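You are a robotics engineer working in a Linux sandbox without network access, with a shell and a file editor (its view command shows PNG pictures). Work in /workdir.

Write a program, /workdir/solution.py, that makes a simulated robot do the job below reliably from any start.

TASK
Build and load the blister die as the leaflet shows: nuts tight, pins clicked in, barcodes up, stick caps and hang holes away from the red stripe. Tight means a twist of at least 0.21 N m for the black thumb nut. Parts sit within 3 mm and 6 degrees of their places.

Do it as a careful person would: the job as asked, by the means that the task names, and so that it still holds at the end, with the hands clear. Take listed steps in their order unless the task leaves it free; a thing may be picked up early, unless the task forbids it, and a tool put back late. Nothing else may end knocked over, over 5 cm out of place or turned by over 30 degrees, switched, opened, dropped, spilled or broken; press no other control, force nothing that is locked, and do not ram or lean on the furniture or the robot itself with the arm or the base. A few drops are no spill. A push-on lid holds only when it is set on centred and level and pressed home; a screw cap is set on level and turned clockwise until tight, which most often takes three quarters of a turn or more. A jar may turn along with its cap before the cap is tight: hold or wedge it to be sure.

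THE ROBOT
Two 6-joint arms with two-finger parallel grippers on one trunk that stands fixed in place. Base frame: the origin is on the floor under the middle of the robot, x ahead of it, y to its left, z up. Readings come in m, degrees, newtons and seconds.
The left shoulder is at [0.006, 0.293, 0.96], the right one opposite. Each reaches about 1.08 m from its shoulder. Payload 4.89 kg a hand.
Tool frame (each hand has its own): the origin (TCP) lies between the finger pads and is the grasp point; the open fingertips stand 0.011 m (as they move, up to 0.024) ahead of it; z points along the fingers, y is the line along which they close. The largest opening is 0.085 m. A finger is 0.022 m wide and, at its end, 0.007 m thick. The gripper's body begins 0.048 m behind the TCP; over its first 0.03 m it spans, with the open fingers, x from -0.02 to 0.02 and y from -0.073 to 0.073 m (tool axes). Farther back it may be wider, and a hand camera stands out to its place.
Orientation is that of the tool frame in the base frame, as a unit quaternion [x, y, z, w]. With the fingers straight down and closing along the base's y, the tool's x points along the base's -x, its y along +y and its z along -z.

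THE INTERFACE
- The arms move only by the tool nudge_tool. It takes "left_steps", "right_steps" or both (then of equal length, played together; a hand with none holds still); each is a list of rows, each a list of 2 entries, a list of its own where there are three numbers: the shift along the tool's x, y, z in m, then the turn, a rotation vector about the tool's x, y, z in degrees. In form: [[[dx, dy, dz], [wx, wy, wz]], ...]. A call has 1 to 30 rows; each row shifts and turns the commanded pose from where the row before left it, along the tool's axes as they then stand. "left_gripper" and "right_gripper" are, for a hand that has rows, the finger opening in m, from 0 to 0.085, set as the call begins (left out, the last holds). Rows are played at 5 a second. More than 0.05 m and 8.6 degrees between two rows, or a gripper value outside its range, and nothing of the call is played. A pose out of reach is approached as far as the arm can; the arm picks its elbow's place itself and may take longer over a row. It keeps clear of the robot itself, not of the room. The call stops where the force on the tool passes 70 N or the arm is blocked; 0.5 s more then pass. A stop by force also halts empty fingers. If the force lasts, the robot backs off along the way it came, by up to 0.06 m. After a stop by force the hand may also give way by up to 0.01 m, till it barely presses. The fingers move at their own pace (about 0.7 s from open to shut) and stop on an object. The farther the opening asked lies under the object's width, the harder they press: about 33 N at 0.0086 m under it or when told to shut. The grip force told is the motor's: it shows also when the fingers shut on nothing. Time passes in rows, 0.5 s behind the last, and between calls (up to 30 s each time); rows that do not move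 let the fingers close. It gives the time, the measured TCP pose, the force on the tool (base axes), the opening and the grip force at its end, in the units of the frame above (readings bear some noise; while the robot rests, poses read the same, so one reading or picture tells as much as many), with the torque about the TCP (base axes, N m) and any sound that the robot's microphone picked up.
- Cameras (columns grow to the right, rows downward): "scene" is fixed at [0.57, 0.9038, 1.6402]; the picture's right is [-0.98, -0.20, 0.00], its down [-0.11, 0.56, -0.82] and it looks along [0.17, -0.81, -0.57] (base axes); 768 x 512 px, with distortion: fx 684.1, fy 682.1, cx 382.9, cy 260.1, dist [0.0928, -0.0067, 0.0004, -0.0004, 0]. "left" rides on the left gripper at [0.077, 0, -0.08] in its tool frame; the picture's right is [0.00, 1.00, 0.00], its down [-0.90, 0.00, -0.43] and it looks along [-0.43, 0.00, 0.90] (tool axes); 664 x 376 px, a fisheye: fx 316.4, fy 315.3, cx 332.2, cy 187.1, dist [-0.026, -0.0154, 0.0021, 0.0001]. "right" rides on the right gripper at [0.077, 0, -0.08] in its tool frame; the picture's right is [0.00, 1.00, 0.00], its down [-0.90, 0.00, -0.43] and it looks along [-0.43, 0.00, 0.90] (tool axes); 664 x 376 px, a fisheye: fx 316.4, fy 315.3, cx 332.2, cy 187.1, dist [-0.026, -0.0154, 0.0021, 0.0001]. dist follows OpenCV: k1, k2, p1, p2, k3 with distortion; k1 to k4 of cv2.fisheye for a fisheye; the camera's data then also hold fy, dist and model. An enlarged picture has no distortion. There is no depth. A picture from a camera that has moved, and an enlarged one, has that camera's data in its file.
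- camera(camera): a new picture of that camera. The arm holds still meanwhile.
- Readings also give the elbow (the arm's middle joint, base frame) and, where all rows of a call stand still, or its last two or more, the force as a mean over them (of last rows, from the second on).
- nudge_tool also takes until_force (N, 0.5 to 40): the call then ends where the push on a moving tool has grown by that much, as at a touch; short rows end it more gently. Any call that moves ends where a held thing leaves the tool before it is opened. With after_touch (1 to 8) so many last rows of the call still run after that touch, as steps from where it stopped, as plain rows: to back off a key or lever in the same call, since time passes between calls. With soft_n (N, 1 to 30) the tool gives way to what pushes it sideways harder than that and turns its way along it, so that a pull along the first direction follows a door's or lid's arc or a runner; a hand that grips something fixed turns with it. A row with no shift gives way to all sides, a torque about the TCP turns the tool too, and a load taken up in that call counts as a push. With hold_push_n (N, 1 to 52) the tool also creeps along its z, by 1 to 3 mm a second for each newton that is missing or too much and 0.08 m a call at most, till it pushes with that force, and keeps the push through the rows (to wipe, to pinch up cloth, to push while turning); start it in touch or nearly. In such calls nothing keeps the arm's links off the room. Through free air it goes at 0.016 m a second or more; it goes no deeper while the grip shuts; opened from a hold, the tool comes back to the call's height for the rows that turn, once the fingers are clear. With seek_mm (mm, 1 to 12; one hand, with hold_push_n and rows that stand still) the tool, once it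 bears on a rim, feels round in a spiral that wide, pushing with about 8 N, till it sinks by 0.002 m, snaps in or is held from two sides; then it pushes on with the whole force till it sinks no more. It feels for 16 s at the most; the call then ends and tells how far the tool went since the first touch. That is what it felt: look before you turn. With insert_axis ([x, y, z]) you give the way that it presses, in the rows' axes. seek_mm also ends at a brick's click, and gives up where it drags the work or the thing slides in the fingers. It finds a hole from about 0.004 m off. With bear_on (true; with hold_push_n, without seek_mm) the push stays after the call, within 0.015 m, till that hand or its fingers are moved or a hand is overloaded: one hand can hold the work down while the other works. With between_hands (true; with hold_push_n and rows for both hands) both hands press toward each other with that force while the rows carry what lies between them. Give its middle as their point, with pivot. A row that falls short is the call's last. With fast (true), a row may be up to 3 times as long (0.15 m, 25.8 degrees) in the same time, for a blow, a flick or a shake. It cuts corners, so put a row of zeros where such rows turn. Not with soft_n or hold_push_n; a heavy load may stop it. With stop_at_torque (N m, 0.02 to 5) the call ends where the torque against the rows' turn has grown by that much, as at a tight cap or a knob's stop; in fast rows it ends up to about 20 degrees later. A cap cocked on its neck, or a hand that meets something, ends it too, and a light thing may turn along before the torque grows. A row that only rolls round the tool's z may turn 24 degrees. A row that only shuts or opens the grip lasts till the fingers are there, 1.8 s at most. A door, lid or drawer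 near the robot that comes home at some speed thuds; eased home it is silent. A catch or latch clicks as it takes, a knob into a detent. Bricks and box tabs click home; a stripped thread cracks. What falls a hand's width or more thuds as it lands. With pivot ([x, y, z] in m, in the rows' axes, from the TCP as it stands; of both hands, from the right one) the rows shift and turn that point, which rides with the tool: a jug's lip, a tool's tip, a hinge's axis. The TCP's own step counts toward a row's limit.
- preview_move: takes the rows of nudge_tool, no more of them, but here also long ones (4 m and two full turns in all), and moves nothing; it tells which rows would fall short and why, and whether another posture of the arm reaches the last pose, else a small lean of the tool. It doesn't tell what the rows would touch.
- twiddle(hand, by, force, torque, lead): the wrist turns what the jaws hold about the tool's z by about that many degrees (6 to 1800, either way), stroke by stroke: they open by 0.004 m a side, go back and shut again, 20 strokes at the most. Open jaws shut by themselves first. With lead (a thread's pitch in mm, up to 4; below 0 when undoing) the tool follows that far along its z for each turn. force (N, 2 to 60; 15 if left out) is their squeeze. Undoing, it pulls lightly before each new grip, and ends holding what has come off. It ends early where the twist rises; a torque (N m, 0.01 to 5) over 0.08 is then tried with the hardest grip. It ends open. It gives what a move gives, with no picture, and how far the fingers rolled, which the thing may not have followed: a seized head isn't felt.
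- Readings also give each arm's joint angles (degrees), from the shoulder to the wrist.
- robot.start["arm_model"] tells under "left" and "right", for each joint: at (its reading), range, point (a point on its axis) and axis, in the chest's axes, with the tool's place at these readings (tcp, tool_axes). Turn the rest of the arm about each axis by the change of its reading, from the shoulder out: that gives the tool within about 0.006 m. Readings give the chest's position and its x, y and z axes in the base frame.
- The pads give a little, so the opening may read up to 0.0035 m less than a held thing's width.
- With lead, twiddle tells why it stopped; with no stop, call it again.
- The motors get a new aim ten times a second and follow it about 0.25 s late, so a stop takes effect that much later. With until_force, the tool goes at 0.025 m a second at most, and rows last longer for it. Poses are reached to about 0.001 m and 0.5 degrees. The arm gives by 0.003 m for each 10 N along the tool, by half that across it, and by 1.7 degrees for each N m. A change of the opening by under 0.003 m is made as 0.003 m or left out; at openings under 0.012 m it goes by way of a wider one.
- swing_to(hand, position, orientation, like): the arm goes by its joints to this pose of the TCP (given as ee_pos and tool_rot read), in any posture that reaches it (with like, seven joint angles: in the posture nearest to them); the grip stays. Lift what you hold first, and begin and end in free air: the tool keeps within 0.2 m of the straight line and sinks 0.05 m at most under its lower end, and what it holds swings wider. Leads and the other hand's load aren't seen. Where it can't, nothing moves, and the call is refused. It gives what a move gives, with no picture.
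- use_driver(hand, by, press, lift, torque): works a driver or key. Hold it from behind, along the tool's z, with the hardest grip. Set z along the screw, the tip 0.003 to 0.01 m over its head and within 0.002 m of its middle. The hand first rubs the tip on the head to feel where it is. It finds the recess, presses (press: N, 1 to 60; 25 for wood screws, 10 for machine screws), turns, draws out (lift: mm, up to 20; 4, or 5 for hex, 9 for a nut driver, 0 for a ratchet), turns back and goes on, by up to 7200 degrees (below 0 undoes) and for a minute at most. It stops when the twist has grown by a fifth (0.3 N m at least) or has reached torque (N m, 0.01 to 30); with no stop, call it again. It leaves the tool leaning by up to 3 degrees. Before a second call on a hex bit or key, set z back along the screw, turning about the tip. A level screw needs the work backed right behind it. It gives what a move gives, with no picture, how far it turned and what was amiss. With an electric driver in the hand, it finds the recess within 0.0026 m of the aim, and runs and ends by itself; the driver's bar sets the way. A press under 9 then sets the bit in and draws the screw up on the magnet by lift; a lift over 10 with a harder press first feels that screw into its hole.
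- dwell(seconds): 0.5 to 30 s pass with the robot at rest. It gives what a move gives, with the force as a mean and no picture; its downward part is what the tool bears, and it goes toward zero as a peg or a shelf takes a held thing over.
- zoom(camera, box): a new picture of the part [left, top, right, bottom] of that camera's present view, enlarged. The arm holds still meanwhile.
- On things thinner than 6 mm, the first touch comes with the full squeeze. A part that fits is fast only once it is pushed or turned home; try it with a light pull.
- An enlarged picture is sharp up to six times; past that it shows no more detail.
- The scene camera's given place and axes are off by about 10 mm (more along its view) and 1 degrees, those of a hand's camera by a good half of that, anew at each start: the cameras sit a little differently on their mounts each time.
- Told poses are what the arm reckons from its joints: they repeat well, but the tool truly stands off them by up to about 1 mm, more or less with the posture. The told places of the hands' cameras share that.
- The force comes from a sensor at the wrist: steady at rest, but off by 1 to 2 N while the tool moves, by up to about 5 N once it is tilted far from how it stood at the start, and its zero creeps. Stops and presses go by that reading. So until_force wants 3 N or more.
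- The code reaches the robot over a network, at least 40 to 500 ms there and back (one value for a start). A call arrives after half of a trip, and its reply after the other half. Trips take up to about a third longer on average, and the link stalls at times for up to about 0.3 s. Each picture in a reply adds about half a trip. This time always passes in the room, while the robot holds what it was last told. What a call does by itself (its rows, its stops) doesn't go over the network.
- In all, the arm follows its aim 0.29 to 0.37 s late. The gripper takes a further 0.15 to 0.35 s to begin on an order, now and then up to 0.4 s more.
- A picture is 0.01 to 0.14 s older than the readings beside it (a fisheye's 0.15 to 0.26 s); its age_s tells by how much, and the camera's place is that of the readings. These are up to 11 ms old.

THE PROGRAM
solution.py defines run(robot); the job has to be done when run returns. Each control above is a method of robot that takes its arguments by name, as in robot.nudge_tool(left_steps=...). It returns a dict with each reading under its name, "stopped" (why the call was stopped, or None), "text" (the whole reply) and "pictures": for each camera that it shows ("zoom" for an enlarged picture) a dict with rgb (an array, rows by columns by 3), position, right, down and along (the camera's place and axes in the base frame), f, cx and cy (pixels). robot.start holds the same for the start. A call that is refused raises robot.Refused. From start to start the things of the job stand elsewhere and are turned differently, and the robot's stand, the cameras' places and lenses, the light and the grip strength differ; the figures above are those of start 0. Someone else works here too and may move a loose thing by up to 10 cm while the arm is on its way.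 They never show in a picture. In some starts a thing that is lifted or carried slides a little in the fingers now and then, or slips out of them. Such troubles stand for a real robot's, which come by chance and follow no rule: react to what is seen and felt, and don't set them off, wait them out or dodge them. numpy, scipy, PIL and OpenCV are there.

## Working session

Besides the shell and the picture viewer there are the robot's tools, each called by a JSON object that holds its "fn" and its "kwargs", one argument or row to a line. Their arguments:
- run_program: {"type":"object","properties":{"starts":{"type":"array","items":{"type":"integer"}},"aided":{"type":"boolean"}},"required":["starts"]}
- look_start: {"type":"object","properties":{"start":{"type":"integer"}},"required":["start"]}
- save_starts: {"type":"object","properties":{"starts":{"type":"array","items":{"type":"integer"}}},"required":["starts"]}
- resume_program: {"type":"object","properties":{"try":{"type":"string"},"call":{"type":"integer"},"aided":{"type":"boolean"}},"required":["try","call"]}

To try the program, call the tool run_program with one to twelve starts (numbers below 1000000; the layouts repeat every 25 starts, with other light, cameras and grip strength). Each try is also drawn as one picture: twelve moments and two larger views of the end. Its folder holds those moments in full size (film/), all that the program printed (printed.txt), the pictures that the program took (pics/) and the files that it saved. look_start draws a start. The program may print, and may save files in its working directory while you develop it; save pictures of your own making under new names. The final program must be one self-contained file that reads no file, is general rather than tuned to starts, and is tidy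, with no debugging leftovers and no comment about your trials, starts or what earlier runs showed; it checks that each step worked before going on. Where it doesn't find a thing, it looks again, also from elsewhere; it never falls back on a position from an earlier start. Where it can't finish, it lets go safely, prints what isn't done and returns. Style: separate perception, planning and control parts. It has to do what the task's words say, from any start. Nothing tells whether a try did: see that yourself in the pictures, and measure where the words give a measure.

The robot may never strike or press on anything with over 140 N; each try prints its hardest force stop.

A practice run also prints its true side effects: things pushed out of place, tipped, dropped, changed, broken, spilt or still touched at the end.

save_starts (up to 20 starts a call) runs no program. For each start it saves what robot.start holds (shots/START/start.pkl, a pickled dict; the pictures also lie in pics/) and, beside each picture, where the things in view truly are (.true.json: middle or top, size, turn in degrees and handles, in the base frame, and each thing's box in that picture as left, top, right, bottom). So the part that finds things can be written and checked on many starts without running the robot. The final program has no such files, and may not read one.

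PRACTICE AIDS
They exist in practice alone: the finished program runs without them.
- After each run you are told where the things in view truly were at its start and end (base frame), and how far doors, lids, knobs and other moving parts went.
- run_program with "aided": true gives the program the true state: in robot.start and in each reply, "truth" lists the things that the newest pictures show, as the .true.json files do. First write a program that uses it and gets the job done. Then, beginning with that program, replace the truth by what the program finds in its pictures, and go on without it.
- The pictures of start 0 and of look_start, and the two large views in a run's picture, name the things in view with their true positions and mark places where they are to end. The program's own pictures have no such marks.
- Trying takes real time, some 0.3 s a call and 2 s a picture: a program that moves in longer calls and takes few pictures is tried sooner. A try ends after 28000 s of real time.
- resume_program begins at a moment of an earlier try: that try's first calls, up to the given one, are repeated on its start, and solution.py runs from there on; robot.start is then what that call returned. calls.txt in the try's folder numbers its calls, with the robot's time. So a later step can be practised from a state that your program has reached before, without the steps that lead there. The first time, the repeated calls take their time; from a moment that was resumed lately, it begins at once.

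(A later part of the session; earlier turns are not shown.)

```bash
cd /workdir/dev; cat src/80_job.py; cat exp/dbg.py exp/log.py st.py show.py bad.sh
```

```text
# ----------------------------------------------------------------------------
# The job
# ----------------------------------------------------------------------------

class Job:
    """The leaflet's steps. The pins lie flat, so each is first stood in the rack and then taken from above."""
    ATTEMPTS = 8
    TIGHT, LEAD = 0.24, 1.25 * MM
    GIVE = mm(0.25, 0.25, 0.6)  # how far the arm's aim is moved for each newton that is to change

    def __init__(self, robot):
        self.bench = Bench(robot)
        self.scout = Scout(self.bench)
        self.carrier = Carrier(self.bench, self.scout)
        self.arm = self.bench.right

    @property
    def world(self):
        return self.bench.world

    def seat(self, place, height):
        return self.world.die @ Pose.level(*(place + UP * height * MM))

    def steps(self):
        """Each step's name, its method and its place on the die."""
        groups = [("riser bar", self.set_riser, STUDS), ("nest board", self.set_board, [mm(0, 0, 0)]),
                  ("thumb nut", self.screw_on_nut, STUDS), ("guide pin", self.click_in_pin, PIN_HOLES),
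                  ("blister", self.load_blister, NESTS), ("glue stick", self.load_stick, NESTS),
                  ("card", self.load_card, NESTS)]
        return [(f"{name} {n} of {len(places)}", method, place)
                for name, method, places in groups for n, place in enumerate(places, 1)]

    def work(self):
        """Does the steps in their order till one fails; returns the names of those that aren't done."""
        steps = self.steps()
        if self.persist(self.scout.survey):
            for wanted in range(1, PIN.count + 1):
                if not self.persist(self.rack_pins, wanted):
                    break
            self.persist(self.carrier.clear_round_die)
            while steps and self.persist(*steps[0][1:]):
                steps.pop(0)
        return [name for name, _, _ in steps]

    def persist(self, action, *arguments):
        """Repeats an action till it has worked; returns whether it has. Either way the hand ends empty."""
        for attempt in range(self.ATTEMPTS):
            try:
                if attempt:
                    self.carrier.recover()
                action(*arguments)
                return True
            except OutOfReach as trouble:
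                print("Giving up:", trouble)
                break
            except Trouble as trouble:
                print("Trying again:", trouble)
        with suppress(Trouble):
            self.carrier.free_hand()
        return False

    def seated(self, kind, seat):
        """The part that is at a seat already, from an earlier attempt or because it has slipped in; or None."""
        self.bench.use(self.arm)
        for part in self.world.parts:
            if part.kind is kind and np.linalg.norm((part.pose.p - seat.p)[:2]) < 3 * MM and part.state == "home":
                return part
        part = Part(kind, seat, state="home")
        if kind.family in self.world.lost and self.world.missing(kind) > 0 and self.scout.sits(part):
            self.world.parts.append(part)
            return part
        return None

    def rack_pins(self, wanted):
        """Stands pins in the rack till so many stand there or in the board, and none lies astray."""
        while sum(part.kind is STANDING_PIN for part in self.world.parts) < wanted or self.world.loose(STRAY_PIN):
            if self.world.loose(PIN, STRAY_PIN):
                self.rack_pin()
            else:
                self.scout.search(PIN)

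    def rack_pin(self):
        self.scout.check_rack()
        taken = Solid.union(part.solid for part in self.world.loose(STANDING_PIN))
        holes = [hole for hole in self.world.rack_holes if taken.distance(hole) > 5 * MM]
        self.carrier.fetch(PIN, *(Pose(hole + UP * 3.5 * MM, UPRIGHT.R) for hole in holes))
        pose, tool = self.carrier.carry(7 * MM)
        if not self.carrier.find_hole(tool, 7 * MM, 2 * MM):
            raise Trouble("a guide pin doesn't find its hole in the rack")
        self.bench.load.part.kind = STANDING_PIN
        pin = self.carrier.let_go(Pose.level(*pose.raised(-3.5 * MM).p), "loose")
        pin.failed.clear()
        self.scout.confirm(pin)

    def thread_on(self, kind, seat, entry):
        """Lowers a part over the studs."""
        self.carrier.fetch(kind, seat)
        _, tool = self.carrier.carry(entry + 3 * MM)
        for _ in range(3):
            height = self.arm.feel_down(tool.raised(-2 * MM), 8.0)
            self.carrier.check_load()
            if height < 5 * MM:
                return self.carrier.let_go(seat, "home")
            self.arm.seek(10.0, 4 * MM)
        raise Trouble(f"a {kind.name} doesn't go over the studs")

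    def set_riser(self, stud):
        seat = self.seat(stud, 24)
        self.scout.confirm(self.seated(RISER, seat) or self.thread_on(RISER, seat, 45 * MM))

    def set_board(self, middle):
        seat = self.seat(middle, 34)
        self.scout.confirm(self.seated(BOARD, seat) or self.thread_on(BOARD, seat, 21 * MM))

    def screw_on_nut(self, stud):
        start, seat = self.seat(stud, 57.6), self.seat(stud, 50)
        self.tighten(self.seated(NUT, start) or self.start_nut(start), seat)

    def start_nut(self, start):
        """Sets a nut on the top of its stud."""
        self.carrier.fetch(NUT, start.raised(3.4 * MM))
        _, tool = self.carrier.carry(3 * MM)
        if self.arm.feel_down(tool.raised(-6 * MM), 5.0) > 4.5 * MM:
            self.arm.seek(6.0, 3 * MM)
        self.carrier.check_load()
        return self.carrier.let_go(start, "home")

    def tighten(self, nut, seat):
        """Runs a nut down in long, light strokes, then draws it up in small steps with a hard grip."""
        arm, light, hard = self.arm, 25 * MM, 16 * MM
        grip = pinch(mm(0, 0, -8), 4.5 * MM, 28 * MM, 0, 0)
        self.bench.travel((nut.pose @ grip).raised(HOVER), 28 * MM + PLAY)
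        arm.settle((nut.pose @ grip).raised(17 * MM))
        if arm.feel_down(nut.pose @ grip, 5.0) > 5 * MM:
            raise Trouble("the fingers don't get round a thumb nut")
        for stroke in range(16):
            self.regrip(nut, light, 150)
            sink = min(self.LEAD * 300 / 360, arm.aim.p[2] - (seat @ grip).p[2])
            resists = arm.roll(300, sink, stop_at_torque=0.08)
            nut.pose = nut.pose.at_height(arm.aim.p[2] - grip.p[2])
            if (resists or stroke > 11) and self.draw_up(self.regrip(nut, hard, 100)):
                break
        else:
            raise Trouble("a thumb nut doesn't get tight")
        arm.set_fingers(28 * MM + PLAY)
        nut.pose = seat
        arm.rise(HOVER)

    def regrip(self, nut, shut, roll):
        """Opens, turns the wrist back to this roll and shuts again; returns the twist read with open fingers."""
        self.arm.set_fingers(28 * MM + PLAY)
        self.arm.roll(self.arm.reach.solve(self.arm.aim)[1] - roll, rest=4)
        idle = self.arm.twist
        self.arm.set_fingers(shut)
        if not self.arm.pressing or self.arm.opening < 25.5 * MM:
            self.arm.set_fingers(28 * MM + PLAY)
            self.scout.miss(nut)
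            raise Trouble("a thumb nut isn't on its stud")
        return idle

    def draw_up(self, idle):
        """Turns on in small steps till the readings add up to a twist well over that of a tight nut."""
        excess = 0.0
        for _ in range(40):
            self.arm.roll(3.0, rest=1)
            excess += max(0.0, self.arm.twist - idle - self.TIGHT)
            if excess > 0.2:
                return True
        return False

    def click_in_pin(self, hole):
        seat = self.seat(hole, 34)
        self.arm.sounds.clear()
        pin = self.seated(STANDING_PIN, seat) or self.start_pin(seat)
        if not self.arm.heard("snap"):
            self.press_home(pin)
        self.scout.confirm(pin)

    def start_pin(self, seat):
        """Sets a pin in its hole in the board, and works it in as far as the grip can."""
        self.rack_pins(1 + sum(part.kind is STANDING_PIN and part.state == "home" for part in self.world.parts))
        self.carrier.fetch(STANDING_PIN, seat)
        _, tool = self.carrier.carry(10.5 * MM)
        if not self.carrier.find_hole(tool, 10.5 * MM, 7.2 * MM):
            raise Trouble("a guide pin doesn't find its hole in the board")
        self.work_in(seat, tool, 20.0)
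        return self.carrier.let_go(seat, "home")

    def press_home(self, pin):
        """Presses on a pin's tip with the shut fingers. One that jams is noted as loose, to be set in anew."""
        arm, stance = self.arm, Site.source(self.arm.reach, self.world, pin, grips=PRESSES).first_stance()
        if stance is None:
            raise OutOfReach("a guide pin can't be pressed")
        tool = stance.tool
        self.bench.travel(tool.raised(30 * MM), 0.0)
        arm.settle(tool.raised(9 * MM))
        touch = arm.feel_down(tool.raised(-4 * MM), 4.0, speed=0.012) - 4 * MM
        height = self.work_in(pin.pose, tool, 45.0)
        arm.move(arm.aim.at_height(tool.p[2] + 20 * MM), speed=0.05)
        arm.move(tool.raised(HOVER), opening=30 * MM, speed=0.1, rest=2)
        if not arm.heard("snap") and abs(touch) > 1.2 * MM:
            self.scout.confirm(pin)
            pin.pose, pin.state = pin.pose.raised(max(0.0, height)), "loose"
            raise Trouble("a guide pin doesn't click in")

    def work_in(self, seat, tool, hardest):
        """Pushes a pin harder and harder till it clicks; returns how far above `tool` the hand ends.

        Twisting to and fro takes most of the friction off the push. The arm bends sideways as it pushes, which
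        would cock the pin, so its aim follows the side force."""
        arm, grip = self.arm, Pose.level(*seat.p).inv @ tool
        place = (arm.aim @ grip.inv).p
        for push, angle in zip(np.linspace(10.0, hardest, 12), cycle((20, -20))):
            if arm.heard("snap") or arm.pose.p[2] < tool.p[2] - 2.5 * MM:
                break
            place = place + np.clip((arm.force - arm.idle - UP * push) * self.GIVE, -6 * MM, 6 * MM)
            arm.play(arm.rows(arm.aim, [Pose.level(*place, angle) @ grip], 0.1), rest=2)
        arm.move(arm.pose, rest=1)
        return arm.pose.p[2] - tool.p[2]

    def lay_in(self, kind, seat, clear, drop):
        """Lowers a light part from `clear` above its seat and lets it go from `drop` above it."""
        self.carrier.fetch(kind, seat.raised(drop))
        _, tool = self.carrier.carry(clear - drop)
        if self.arm.feel_down(tool, 3.0) > 3 * MM:
            raise Trouble(f"a {kind.name} doesn't go into its nest")
        return self.carrier.let_go(seat, "home")

    def load_blister(self, nest):
        seat = self.seat(nest, 35)
        self.scout.confirm(self.seated(BLISTER, seat) or self.lay_in(BLISTER, seat, 34 * MM, 7 * MM))

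    def load_stick(self, nest):
        seat = self.seat(nest, 16.5)
        self.scout.confirm(self.seated(STICK, seat) or self.lay_in(STICK, seat, 40 * MM, 24 * MM))

    def load_card(self, nest):
        seat = self.seat(nest, 35.8)
        self.scout.confirm(self.seated(CARD, seat) or self.lay_in(CARD, seat, 22 * MM, 6 * MM))


def run(robot):
    job = Job(robot)
    undone = job.work()
    if job.world:
        job.persist(job.bench.park)
    print("Not done: " + ", ".join(undone) if undone else "Done: the die is built and loaded.")

import pickle, time, glob
np.set_printoptions(precision=4, suppress=True, linewidth=200)
def keep(pic, name, **extra):
    ok, buf = cv2.imencode('.jpg', pic.rgb[..., ::-1], [cv2.IMWRITE_JPEG_QUALITY, 98, cv2.IMWRITE_JPEG_SAMPLING_FACTOR, cv2.IMWRITE_JPEG_SAMPLING_FACTOR_444])
    pickle.dump(dict(png=buf, f=pic.f, centre=pic.centre, tool=(pic.tool.p, pic.tool.R), told=(pic.lens.told.p, pic.lens.told.R), mount=(pic.lens.mount.p, pic.lens.mount.R), gains=pic.lens.gains, opening=pic.opening, **extra), open(name + '.pk', 'wb'))
    return pic
def extra_text(reply):
    return [l for l in reply['text'].split('\n') if l.strip() and not l.startswith(('time', 'left', 'right', 'chest', 'truth', 'stops so far'))]
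def state(arm, tag='', ref=None):
    ref = ref or arm.aim
    d = (arm.pose.p - ref.p)*1000
    print(f"{tag} t={arm.reply['time']} d={d.round(1)} r={turn_of(arm.pose.R@ref.R.T).round(1)} w={arm.opening*1000:.1f} g={arm.read('finger_force')} F={arm.force} T={arm.read('ft_torque')}", extra_text(arm.reply) or '')
KINDS={k.name:k for k in LOOSE_KINDS+UPSET_KINDS+[STANDING_PIN,STRAY_PIN,RACK]}
def now(b): return max(b.right.reply["time"],b.left.reply["time"])
def dump_state(b, name='state'):
    W=b.world; P=lambda p:(p.p,p.R); S=lambda s:(s.middles,s.axes,s.halves)
    d=dict(die=P(W.die), parts=[(p.kind.name,P(p.pose),p.grain,p.state) for p in W.parts], fixtures=[S(s) for s in W.fixtures], backdrop=S(W.backdrop), lost={k.name:v for k,v in W.lost.items()},
           lens={a.side:(P(a.lens.mount),P(a.lens.told),a.lens.gains) for a in (b.right,b.left)}, arm=b.arm.side, time=LAST_T[0] or now(b))
    pickle.dump(d,open(name+'.st','wb'))
LAST_T=[0]
def load_state(b, path):
    d=pickle.load(open(path,'rb')); W=b.world=World(Pose(*d['die']))
    W.parts=[Part(KINDS[n],Pose(*p),g,state=s) for n,p,g,s in d['parts']]; W.fixtures=[Solid(*s) for s in d['fixtures']]; W.backdrop=Solid(*d['backdrop'])
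    W.rack=next((p for p in W.parts if p.kind is RACK),W.rack); W.parts=[W.rack]+[p for p in W.parts if p is not W.rack]; W.fixtures[0]=DIE.solid.at(W.die)
    W.lost={KINDS[k]:v for k,v in d.get('lost',{}).items()}
    for a in (b.right,b.left):
        m,t,g=d['lens'][a.side]; a.lens.mount,a.lens.told,a.lens.gains=Pose(*m),Pose(*t),g
    b.arm=getattr(b,d['arm'])
_look=Arm.look; _n=[0]; TAG=['p']; EXTRA={}
def _logged_look(self, points=None):
    p=_look(self,points); _n[0]+=1
    keep(p, f'{_n[0]:03d}_{self.side[0]}_{TAG[0]}',**EXTRA); return p
Arm.look=_logged_look
_close=Bench.close_look
def _close_look(b,kind,pose):
    EXTRA.update(kind=kind.name,pose=(pose.p,pose.R))
    try: return _close(b,kind,pose)
    finally: EXTRA.clear()
Bench.close_look=_close_look
def find_state(robot):
    t=robot.start['time']; p=np.array(robot.start['right_ee_pos']); best=None
    for f in sorted(glob.glob('/workdir/runs/*/*.st'),reverse=True):
        d=pickle.load(open(f,'rb')); tt=d.get('time') or -9
        if abs(tt-t)<1.5 and (best is None or abs(tt-t)<best[0]-0.01): best=(abs(tt-t),f)
    print('! state',best); return best[1]
def begin(robot,path=None):
    if robot.start['time']<1:
        j=Job(robot); j.scout.survey(); j.bench.use(j.arm); return j
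    then=robot.start; robot.start=pickle.load(open('/workdir/shots/0/start.pkl','rb')); j=Job(robot); robot.start=then
    for a in (j.bench.right,j.bench.left): a.reply=then; a.aim=a.pose
    load_state(j.bench,path or find_state(robot)); return j
def fmt(P): return f'{(P.p*1000).round(1)} {turn_of(P.R).round(1)}'

import sys, builtins, traceback
_log=open('log.txt','w'); _print=builtins.print; _said=set()
def print(*a,**k):
    _print(*a,**k,file=_log,flush=True)
    if a and isinstance(a[0],str) and a[0].startswith(('Trying','Giving','Not done','Done','!')) and str(a) not in _said:
        _said.add(str(a)); _print(*[str(x)[:110] for x in a],**k)
def wrap_method(cls,name,before=None,after=None):
    f=getattr(cls,name)
    def g(self,*a,**k):
        if before: before(self,*a,**k)
        r=f(self,*a,**k)
        if after: after(self,r,*a,**k)
        return r
    setattr(cls,name,g)
def _call(self,reply,control,**k):
    if control!='nudge_tool': return
    LAST_T[0]=reply['time']
    ex=[l[:90] for l in extra_text(reply) if 'as much as was asked' not in l and 'amount asked' not in l]
    if ex: print(f"    [{reply['time']}] w={reply[self.side+'_grip_width']*1000:.1f} g={reply[self.side+'_finger_force']}",ex)
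wrap_method(Arm,'call',after=_call)
def brief(arm,tag,ref):
    d=(arm.pose.p-ref.p)*1000
    print(f"  {tag} t={arm.reply['time']} d={d.round(1)} r={turn_of(arm.pose.R@ref.R.T).round(1)} w={arm.opening*1000:.1f} g={arm.read('finger_force')} F={arm.force}")
REF=[None]; B=[None]
wrap_method(Bench,'__init__',after=lambda b,r,*a: B.__setitem__(0,b))
def D(p): return (B[0].world.die.inv(p)*1000).round()
wrap_method(Arm,'feel_down',after=lambda s,r,tool,*a,**k: (REF.__setitem__(0,tool),brief(s,'feel',tool)))
wrap_method(Arm,'seek',after=lambda s,r,*a,**k: brief(s,'seek',REF[0]))
wrap_method(Arm,'can_follow',after=lambda s,r,*a,**k: r or print('  preview says no',s.reply['time']))
_move=Arm.move
def _logged_move(self,*w,**k):
    try: return _move(self,*w,**k)
    except Trouble as t: print('  move trouble',t,fmt(w[-1].inv@self.pose),self.reply['time']); raise
Arm.move=_logged_move
def _take0(c,part,stance):
    print(f"take {part.kind.name} {c.arm.side} t={c.arm.reply['time']} pic={_n[0]} at {D(part.pose.p)} yaw {part.pose.yaw:.0f} lean {stance.tool.lean:.0f} w {stance.grip.width*1000:.1f} cost {stance.grip.cost:.1f}+{stance.cost:.1f}",'exit' if stance.exit.any() else '')
wrap_method(Carrier,'shut_on',before=_take0)
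wrap_method(Arm,'set_fingers',after=lambda a,r,o: a.read('finger_force')>0.7 and o!=25*MM and o!=16*MM and print(f"  shut w={a.opening*1000:.1f} g={a.read('finger_force')}"))
wrap_method(Carrier,'take',after=lambda c,r,*a: r or print('  take: plan anew',c.arm.reply['time'],_n[0]))
_fit_load=fit_load
def fit_load(picture,kind,pose,squeeze):
    r=_fit_load(picture,kind,pose,squeeze)
    if r is not pose: print('  ! load slid',_n[0],kind.name,fmt(pose.inv@r))
    return r
_refit=World.refit; LOGFIT=[None]
def _logged_refit(W,picture,part):
    f=_refit(W,picture,part)
    if LOGFIT[0] is part:
        d=part.pose.inv@f.pose; print(f'  seen {_n[0]} {part.kind.name} {(d.p*1000).round(1)} {d.yaw:.1f} ({f.share:.2f} {f.sight:.2f})')
    return f
World.refit=_logged_refit
for _m in ('sits','inspect'): wrap_method(Scout,_m,before=lambda s,part: LOGFIT.__setitem__(0,part),after=lambda s,r,part: LOGFIT.__setitem__(0,None))
TW=[]
wrap_method(Arm,'roll',after=lambda a,r,angle,*x,**k: TW.append(int(round(a.twist*100))) if angle==3.0 else None)
wrap_method(Job,'draw_up',before=lambda j,idle: TW.clear(),after=lambda j,r,idle: print('  draw_up',r,idle,TW,'z',round((j.arm.pose.p[2]-0.752)*1000,1)))
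wrap_method(Job,'regrip',after=lambda j,r,*a: print('  regrip',round(j.arm.opening*1000,1),j.arm.read('finger_force'),'z',round((j.arm.pose.p[2]-0.752)*1000,1)))
PRESS=[False,None]
wrap_method(Job,'work_in',before=lambda j,s,t,h: (PRESS.__setitem__(0,[]),PRESS.__setitem__(1,t)),after=lambda j,r,*p: (print('  push','held' if p[2]<30 else 'top',' '.join(PRESS[0]),round(r*1000,1),j.arm.heard('snap')),PRESS.__setitem__(0,False)))
wrap_method(Arm,'play',after=lambda a,r,poses,*x,**k: PRESS[0].append('%.1f[%.0f %.0f %.0f]'%((a.pose.p[2]-PRESS[1].p[2])*1000,*(a.force-a.idle))) if PRESS[0] is not False else None)
def _persist(j,r,action,*a):
    if j.world: dump_state(j.bench,f"t{int(now(j.bench)):04d}")
    print('=',action.__name__,r,now(j.bench),'pic',_n[0])
wrap_method(Job,'persist',after=_persist)
wrap_method(Scout,'survey',after=lambda s,r: (dump_state(s.bench,'survey'),print('! survey' if any(s.world.missing(k) for k in LOOSE_KINDS) else 'survey',s.world.die.p,{k.name:s.world.missing(k) for k in LOOSE_KINDS if s.world.missing(k)})))
wrap_method(Scout,'search',before=lambda s,k: print('search',k.name,'pic',_n[0]))
wrap_method(Scout,'scan',after=lambda s,r,k,l: print('  scan',k.name,r,'pic',_n[0],now(s.bench)))
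wrap_method(Scout,'examine',before=lambda s,l: print('  examine',D(l[0]),'pic',_n[0]))
wrap_method(World,'pin_at',after=lambda W,r,m,a: print('  pin_at',D(m),a.round(2),r.kind.name))
wrap_method(World,'forget',before=lambda W,p: print('  forget',p.kind.name,p.state,D(p.pose.p),'pic',_n[0]))
wrap_method(World,'add',before=lambda W,p: LAST_T[0]>150 and print('  add',p.kind.name,D(p.pose.p),round(p.pose.yaw),'pic',_n[0]))
wrap_method(Carrier,'lay_down',before=lambda c: print('lay down at',D(c.bench.load.target.pose.p)))
wrap_method(Carrier,'recover',before=lambda c: print('recover',c.arm.side,c.world and D(c.arm.pose.p),'load' if c.bench.load else '',c.arm.pressing))
wrap_method(World,'follow_rack',after=lambda W,r,p: print('  rack',r,fmt((W.die@RACK_PLACE).inv@W.rack.pose)))
_inward=inward_lift
def inward_lift(*a):
    r=_inward(*a)
    if r: print('  inward lift',D(r[0].p),D(r[1].p))
    return r
from ev1 import *
KINDS={k.name:k for k in LOOSE_KINDS+UPSET_KINDS+[STANDING_PIN,STRAY_PIN,RACK]}
def load_world(path):
    d=pickle.load(open(path,'rb')); W=World(Pose(*d['die']))
    W.parts=[Part(KINDS[n],Pose(*p),g,state=s) for n,p,g,s in d['parts']]; W.fixtures=[Solid(*s) for s in d['fixtures']]; W.backdrop=Solid(*d['backdrop'])
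    W.rack=next((p for p in W.parts if p.kind is RACK),W.rack); W.parts=[W.rack]+[p for p in W.parts if p is not W.rack]; W.fixtures[0]=DIE.solid.at(W.die)
    lens={}
    for side,(m,t,g) in d['lens'].items():
        L=Lens.__new__(Lens); L.mount,L.told,L.gains=Pose(*m),Pose(*t),g; lens[side[0]]=L
    return W,lens
def pics_of(d,lens,pat='*'):
    return [load(f,lens[f.split('/')[-1][4]]) for f in sorted(glob.glob(f'{d}/[0-9][0-9][0-9]_{pat}.pk'))]
def crop(p,point,size=120,out=240):
    u,v=p.project(point); return cv2.resize(cv2.getRectSubPix(p.rgb,(size,size),(float(u),float(v))),(out,out),interpolation=cv2.INTER_CUBIC)
from st import *
import sys
# usage: show.py rundir cols scale pattern...
d='/workdir/runs/'+sys.argv[1]; ims=[]
for pat in sys.argv[4:]:
    for f in sorted(glob.glob(f'{d}/{pat}*.pk')):
        p=load(f); im=p.rgb.copy()
        if 'kind' in p.extra:
            k={**KINDS,'base plate':DIE}[p.extra['kind']]; im=draw(p,Pose(*p.extra['pose']),k.outline)
        im=cv2.resize(im,(664,664)); cv2.putText(im,f.split('/')[-1][:-3],(5,25),0,0.8,(255,255,255),2); ims.append(im)
sheet('a.png',ims,int(sys.argv[2]),float(sys.argv[3]))
#!/bin/bash
# prints the steps with trouble
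for d in "$@"; do echo == $d; cut -c1-${W:-150} /workdir/runs/$d/log.txt | grep -v "regrip" | awk '/^=/{ if (bad) printf "%s", buf $0 "\n"; buf=""; bad=0; next} {buf=buf $0 "\n"} /Trying|Giving|preview|search|forget|slid|trouble/{bad=1} END{if (bad) printf "%s", buf}' | sed 's/; the commanded pose.*//' | grep -v "${X:-NOTHING}" | head -${N:-40}; done
```

```bash
cd /workdir/dev; cat src/55_grips.py; cat ev1.py; N=70 W=170 ./bad.sh 034_start216
```

```text
# ----------------------------------------------------------------------------
# Planning: grips
# ----------------------------------------------------------------------------

PLAY = 6 * MM                   # how much wider than a part the fingers stand before they shut and after they let go
HOVER = 60 * MM                 # how high over a grip the hand looks, and how far it then moves straight down and up
LAST_LOOK = 25 * MM             # the height of its last look on the way down
CAMERA = mm(77, 0, -80)


@dataclass(frozen=True, eq=False)
class Grip:
    tool: Pose                  # in the part's frame
    width: float                # of the part between the pads
    shut: float                 # the opening asked for while it is held
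    cost: float
    exact: bool = True          # otherwise it only serves to lay the part somewhere else
    grounded: bool = False      # whether the fingertips go down till they touch what the part lies on


def pinch(point, depth, width, yaw, tilt):
    """The tool pose whose pads are centred on a level line through `point` and reach `depth` below it."""
    side, slope = np.sign(tilt), np.radians(abs(tilt))
    chord = min(0.022 / np.cos(slope), depth / max(np.sin(slope) * np.cos(slope), 1e-9))
    top = vec(0.011 * side, 0, fingertip(width) - depth / np.cos(slope))
    on_pad = top + chord / 2 * vec(-side * np.cos(slope), 0, np.sin(slope))
    return hand_pose(point, yaw, tilt) @ Pose(-on_pad, np.eye(3))


def pinches(width, squeeze, points, depths, yaws, tilts, **traits):
    """Grips in all combinations; lengths are in mm, and each table maps its choices to their costs."""
    return [Grip(pinch(mm(*point), depth * MM, width * MM, yaw, tilt), width * MM, (width - squeeze) * MM,
                 points[point] + depths[depth] + yaws[yaw] + tilts[tilt], **traits)
            for point, depth, yaw, tilt in product(points, depths, yaws, tilts)]


def along(z, costs):
    """Points on a part's length at height `z`, to either side of its middle."""
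    return {(side * x, 0, z): cost for x, cost in costs.items() for side in (1, -1)}


def racking_grips():
    """Grips on a lying pin that leave most of its shank free."""
    grips = pinches(11.8, 11, {(0, 0, 0): 0}, {5.9: 0}, {180: 0}, {12: 0.2, 16: 0, 20: 0.2, 24: 0.8}, grounded=True)
    starts = [Solid.of(*hand_boxes(grip.width)[:1]).at(grip.tool).corners[:, 0].min() for grip in grips]
    return [replace(grip, tool=grip.tool.shifted(vec(-2.5 * MM - start, 0, 0))) for grip, start in zip(grips, starts)]


def skew_grips():
    """Grips on a lying pin at any angle, which get it away from a wall; also shallow ones with little play."""
    grips, corners = [], np.concatenate([PIN_HEAD, PIN_SHANK]) / MM
    for yaw in (yaw for yaw in np.arange(0, 360, 7.5) if yaw % 15 == 0 or abs(wrap(yaw, 180)) > 60):
        ahead, across = heading(yaw), heading(yaw + 90)
        low, high = (corners @ across).min(), (corners @ across).max()
        skew = abs(wrap(yaw, 180))
        middle = (low + high) / 2 * across + 5.4 * ahead[0] * ahead
        points = {tuple(middle + shift * ahead): 1 + abs(shift) / 4 + (2.5 if 0 < skew < 80 else skew / 60)
                  for shift in (0, -3, 3, -5.5, 5.5, -7.5, 7.5)}
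        for width, depth, cost in ((high - low, 5.9, 0), (high - low - 2.5, 2.6, 2)):
            grips += pinches(width, width - 0.8, points, {depth: cost}, {yaw: 0}, SLANTS,
                             exact=False, grounded=not cost)
    return grips


EITHER_WAY = {0: 0, 180: 0}
SLANTS = {tilt: abs(tilt) / 20 for tilt in (0, 10, -10, 20, -20, 28, -30, -40)}
GRIPS = {
    RISER: pinches(24, 12, along(-12, {0: 0, 20: 1.5}), {7: 0, -2: 2}, EITHER_WAY, SLANTS),
    BOARD: pinches(35.6, 12, {(7, 0, -5): 0}, {3.5: 0}, EITHER_WAY, SLANTS),
    NUT: pinches(28, 12, {(0, 0, -8): 0, (0, 0, -2): 2, **along(-8, {5: 3})}, {4.5: 0}, {0: 0}, SLANTS),
    STANDING_PIN: pinches(11.8, 11, {(0, 0, 8): 0}, {5: 0}, {0: 0}, SLANTS),
    STRAY_PIN: skew_grips(),
    STICK: pinches(24, 4, {(0, 0, 0): 0}, {3.5: 0}, EITHER_WAY, SLANTS),
    BLISTER: pinches(50, 6, along(-0.5, {0: 0, 15: 1}), {6.5: 0}, EITHER_WAY, SLANTS),
    CARD: pinches(58, 2.2, along(-0.3, {0: 0, 15: 1, 26: 2.5}), {5.5: 0}, EITHER_WAY, SLANTS),
}
GRIPS[PIN] = racking_grips() + GRIPS[STRAY_PIN]
GRIPS[TIPPED_RISER] = (pinches(24, 12, {(0, 0, -3): 0}, {4: 0}, EITHER_WAY, {0: 0, 10: 0.5, -10: 0.5})
                       + [replace(grip, exact=False) for grip in GRIPS[RISER]])
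QUARTER_TURN = {36: 0, 32: 0.3, 39: 0.3}       # the slants from which the hand can tip a thing over forward
NUT_LIFTS = pinches(28, 12, {(0, 0, 0): 0}, {4.5: 0}, EITHER_WAY, SLANTS, exact=False)
GRIPS[UPTURNED_NUT] = pinches(28, 12, {(-4, 0, 0): 0}, {6: 0}, {0: 0}, QUARTER_TURN) + NUT_LIFTS
GRIPS[NUT_ON_RIM] = pinches(28, 12, {(-8.5, 0, 0): 0}, {10.5: 0}, {0: 0}, QUARTER_TURN) + NUT_LIFTS
# The shut fingertips on a standing pin's flat tip.
PRESSES = [Grip(hand_pose(mm(0, 0, 18.8 + 3.2 * np.tan(np.radians(abs(tilt)))), 0, tilt).backed(fingertip(0.0)),
                0.0, 0.0, 5 * cost) for tilt, cost in SLANTS.items()]


def likenesses(kind, pose):
    """The poses at which a part can be handled as if it were at `pose`, each with the cost of doing so."""
    if kind is STICK:
        return [(pose @ Pose(vec(0, 0, 0), turn(vec(roll, 0, 0))), abs(roll) / 14) for roll in (0, 10, -10, 20, -20)]
    if kind is STRAY_PIN:
        return [(Pose.level(*pose(PIN_MIDDLE), pose.yaw) @ Pose.level(*-PIN_MIDDLE), 0.0)]
    upright = kind.period == 0 or abs(pose.R[2, 0]) > 0.9
    return [(Pose(pose.p, spin(yaw) @ pose.R), 0.0) for yaw in range(0, 360, 12 if upright else kind.period)]


def way_out(kind, pose, obstacles):
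    """The least shift that gets a flat part out from under what overhangs it; none if nothing does."""
    solid = kind.solid.at(pose)
    roof = obstacles.above(solid.corners[:, 2].max())
    column = solid.grown(UP * HOVER / 2).shifted(UP * HOVER / 2)
    if not kind.small and column.clearance(roof) < 2 * MM:
        shifts = sorted(product(range(5, 50, 5), range(0, 360, 30)), key=lambda s: s[0] + abs(wrap(s[1], 180)) / 10)
        for shift in (distance * MM * heading(pose.yaw + angle) + UP * 3 * MM for distance, angle in shifts):
            if column.shifted(shift).clearance(roof) > 4 * MM and solid.shifted(shift).clearance(obstacles) > 2 * MM:
                return shift
    return vec(0, 0, 0)


def next_probe(heights):
    """The grid spot at which to feel next for a hole: near the aim, or beside a spot where the pin sank deeper."""
    def promise(spot):
        dips = [max(heights.values()) - height - 0.35 * MM for tried, height in heights.items()
                if abs(spot[0] - tried[0]) + abs(spot[1] - tried[1]) == 1]
        return max([0.0, *dips]) / (0.3 * MM) - np.hypot(spot[0], 1.2 * spot[1])

    return max((spot for spot in product(range(-2, 3), repeat=2) if spot not in heights), key=promise)


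@dataclass(frozen=True, eq=False)
class Stance:
    """A grip on a part that stands at `pose`, from where it can rise after the shift `exit`."""
    grip: Grip
    pose: Pose
    exit: np.ndarray
    cost: float

    @property
    def tool(self):
        return self.pose @ self.grip.tool


class Site:
    """A place of a part, with the ways in which one arm can hold it there. Some parts may be thought away."""

    def __init__(self, reach, world, kind, pose, *without, grips=None):
        self.reach, self.kind, self.pose = reach, kind, pose
        self.table, self.obstacles = world.table, world.obstacles(*without).near(pose.p, 0.5)
        self.grips = sorted(grips or GRIPS[kind], key=lambda grip: grip.cost)
        self.poses, self.exit, self.known = likenesses(kind, pose), way_out(kind, pose, self.obstacles), {}

    @classmethod
    def source(cls, reach, world, part, *without, grips=None):
        return cls(reach, world, part.kind, part.pose, part, *without, grips=grips)

    @classmethod
    def seat(cls, reach, world, kind, pose):
        return cls(reach, world, kind, pose, grips=[grip for grip in GRIPS[kind] if grip.exact])

    def stance(self, grip):
        """The cheapest stance with this grip, or None."""
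        if grip not in self.known:
            self.known[grip] = next(self.stances(grip), None)
        return self.known[grip]

    def first_stance(self):
        """The cheapest stance with the cheapest grip that has one, or None."""
        return next(filter(None, map(self.stance, self.grips)), None)

    def stances(self, grip):
        """The stances with this grip from which the hand can rise, the cheapest first."""
        hand, clear = Solid.of(*hand_boxes(grip.width + PLAY)), []
        for stance in sorted(self.within_reach(grip), key=lambda stance: stance.cost):
            while clear and clear[0].cost <= stance.cost:
                yield clear.pop(0)
            gap = self.gap(hand, stance)
            if gap > 0.8 * MM:
                blind = self.obstacles.hides(stance.pose.p + UP * 4 * MM, stance.tool.raised(LAST_LOOK)(CAMERA))
                clear.append(replace(stance, cost=stance.cost + max(0.0, 2 - gap / (3 * MM)) + 1.5 * blind))
                clear.sort(key=lambda stance: stance.cost)
        yield from clear

    @property
    def rises(self):
        """Where the hand gets to, from a stance, on its way down and up."""
        starts = [vec(0, 0, 0)] + [self.exit] * bool(self.exit.any())
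        return [start + UP * rise for rise in (0, HOVER, HOVER / 3) for start in starts]

    def within_reach(self, grip):
        for pose, cost in self.poses:
            tool = pose @ grip.tool
            margin = min(self.reach.margin(tool.shifted(rise)) for rise in self.rises)
            if margin > 3 * MM:
                roll = abs(self.reach.solve(tool)[1])
                yield Stance(grip, pose, self.exit, cost + roll / 180 + max(0.0, 1 - margin / (25 * MM)))

    def gap(self, hand, stance):
        """The least gap to other things on the way to and from a stance; 0 if the table is in the way."""
        hand, gap = self.reach.with_wrist(hand, stance.tool.raised(stance.grip.grounded * MM)), 1.0
        if hand.clearance(self.table) < 0.8 * MM:
            return 0.0
        for rise in self.rises:
            if gap > 0:
                gap = min(gap, hand.shifted(rise).clearance(self.obstacles))
        return gap


@dataclass(frozen=True, eq=False)
class Transfer:
    """One arm takes a part at one site and sets it down at another."""
    pick: Stance
    target: Site
    cost: float


def plan_transfer(source, target, failed=()):
    """The cheapest transfer between two sites of one arm, or None; grips that have failed cost more."""
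    best, shared = None, set(source.grips)
    for grip in (grip for grip in target.grips if grip in shared):
        if best and grip.cost >= best.cost:
            break
        first, second = sorted((source, target), key=lambda site: grip not in site.known)
        if first.stance(grip) and second.stance(grip):
            pick, place = source.stance(grip), target.stance(grip)
            transfer = Transfer(pick, target, grip.cost + pick.cost + place.cost + failed.count(grip))
            if not best or transfer.cost < best.cost:
                best = transfer
    return best

from cal1 import *
KN={'nest board':BOARD,'riser bar':RISER,'trial blister':BLISTER,'trial glue stick':STICK,'trial card':CARD,'guide pin':PIN,'black thumb nut':NUT}
import collections
def truth_of(s):
    out=[]
    for t in things(s):
        k=KN[t['name']]; out.append((k,Pose.level(*t['centre'][:2],TABLE+k.height,t['yaw']+(0 if k is PIN else 90))@Pose.level(-0.0055*(k is PIN),0,0)))
    return out
ims=[]
def snap(p,k,P):
    if k is BLISTER: return
    u,v=p.project(P.p); size=60 if k.small else 400
    im=cv2.resize(cv2.getRectSubPix(p.rgb,(size,size),(float(u),float(v))),(250,250),interpolation=cv2.INTER_CUBIC)
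    for e in k.outline(P.inv(p.pose.p)):
        for q in (p.project(P(e.points))-(u,v))*250/size+124.5: cv2.circle(im,tuple((q*16).astype(int)),12,(0,255,255),-1,cv2.LINE_AA,4)
    ims.append(im)
if __name__=='__main__':
  lib.GOOD_SHARE=0.35
  stat=collections.defaultdict(list); tt=collections.Counter()
  for s in range(25,31):
    T=truth_of(s)
    for side,pat in (('r','sr*'),('l','sl*'),('r','h_*')):
        L,_,die,_=calib(s,side)
        def allowed(p): q=die.inv(p); return -0.25<q[0]<0.21 and -0.65<q[1]<0.55
        for f in files(f'/workdir/runs/010_start{s}/{pat}.pk'):
            p=load(f,L)
            for k in LOOSE_KINDS:
                t0=time.time(); F=find_parts(p,k,TABLE+k.height,allowed); tt[k.name]+=time.time()-t0; tt['n']+=1/7
                mine=[P for kk,P in T if kk is k]; hit=set()
                for pose,sh in F:
                    o=mm(5.5*(k is PIN),0,0); d=[np.linalg.norm(pose(o)-P(o)) for P in mine]; i=int(np.argmin(d)) if d else -1
                    if d and d[i]<0.012:
                        hit.add(i); dy=wrap(pose.yaw-mine[i].yaw,k.period) if k.period else 0
                        stat[k.name,'true'].append(sh)
                        if sh>0.6 and abs(dy)>12 and abs(abs(dy)-90)>12: print('yaw',f[14:],k.name,round(dy),round(sh,2)); snap(p,k,pose)
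                    elif k is NUT and sh>0.6: stat[k.name,'other'].append(sh)
                    else:
                        stat[k.name,'false'].append(sh)
                        if sh>0.62: print('false',f[14:],k.name,pose.p,round(sh,2)); snap(p,k,pose)
                for i,P in enumerate(mine):
                    if i not in hit and in_sight(p,k,P)>0.97 and np.linalg.norm(P.p-p.pose.p)<0.5: print('miss',f[14:],k.name,P.p,p.project(P.p).round()); stat[k.name,'miss'].append(0)
  for k in sorted(stat): print(k,len(stat[k]),np.percentile(stat[k],[0,5,25,50,100]).round(2))
  print({k:round(v/tt['n'],2) for k,v in tt.items()})
  if ims: sheet('a.png',ims,6)
== 034_start216
  seen 107 blister [ 0.2 -0.   0. ] 0.0 (1.00 1.00)
  seen 108 blister [-0.1  0.2  0. ] 0.0 (1.00 1.00)
take blister right t=1443.0 pic=108 at [-122. -266.   19.] yaw -1 lean 0 w 50.0 cost 0.0+0.1 
  feel t=1445.8 d=[ 0.5 -0.1 -0.2] r=[-0.2  0.1  0.2] w=56.4 g=0.0 F=[ 1.   1.4 -0.1]
  shut w=41.1 g=28.1
  forget blister loose [-122. -266.   19.] pic 108
  scan blister False pic 111 1468.9
Trying again: the fingers didn't shut on a blister as they should
recover right [-123. -263.  136.]  False
  seen 113 blister [0. 0. 0.] 0.0 (0.00 0.00)
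  seen 114 blister [-0.3  0.6  0. ] -0.3 (0.61 1.00)
  seen 115 blister [-0.3  0.5  0. ] -0.4 (0.60 1.00)
= load_blister True 1479.1 pic 115
  seen 120 glue stick [-0.2  0.5  0. ] 0.3 (0.90 1.00)
  seen 121 glue stick [-0.1 -0.1  0. ] 0.0 (0.75 1.00)
take glue stick right t=1534.4 pic=121 at [-117. -351.    0.] yaw -164 lean 0 w 24.0 cost 0.0+0.8 
  feel t=1537.2 d=[ 0.1 -0.7 -0.3] r=[ 0.3 -0.3  0.2] w=29.9 g=0.1 F=[ 0.7  1.3 -0.6]
  shut w=23.9 g=21.3
  feel t=1556.1 d=[ 0.5 -0.5 -0. ] r=[-0.1  0.1 -0. ] w=23.9 g=20.5 F=[ 0.7  1.2 -0.3]
  seen 123 glue stick [-0.3 -8.6  0. ] -10.0 (0.30 0.65)
  seen 124 glue stick [-0.3 -7.8  0. ] -12.8 (0.28 0.67)
  seen 125 glue stick [2.4 1.5 0. ] -0.2 (0.24 0.65)
  seen 126 glue stick [ 2.4 -0.8  0. ] 9.4 (0.32 0.67)
  seen 127 glue stick [ 1.2 -5.2  0. ] 0.4 (0.32 0.93)
  forget glue stick home [ 0. 36. 16.] pic 127
  add glue stick [-11.  24.  46.] -1 pic 128
  scan glue stick True pic 128 1585.2
Trying again: a glue stick doesn't sit where it should
recover right [-15.  33. 185.]  False
  seen 130 glue stick [0.1 0.1 0. ] -0.1 (0.68 1.00)
Giving up: no glue stick can be reached
recover right [-15.  33. 186.]  False
= load_stick False 1594.2 pic 131
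```

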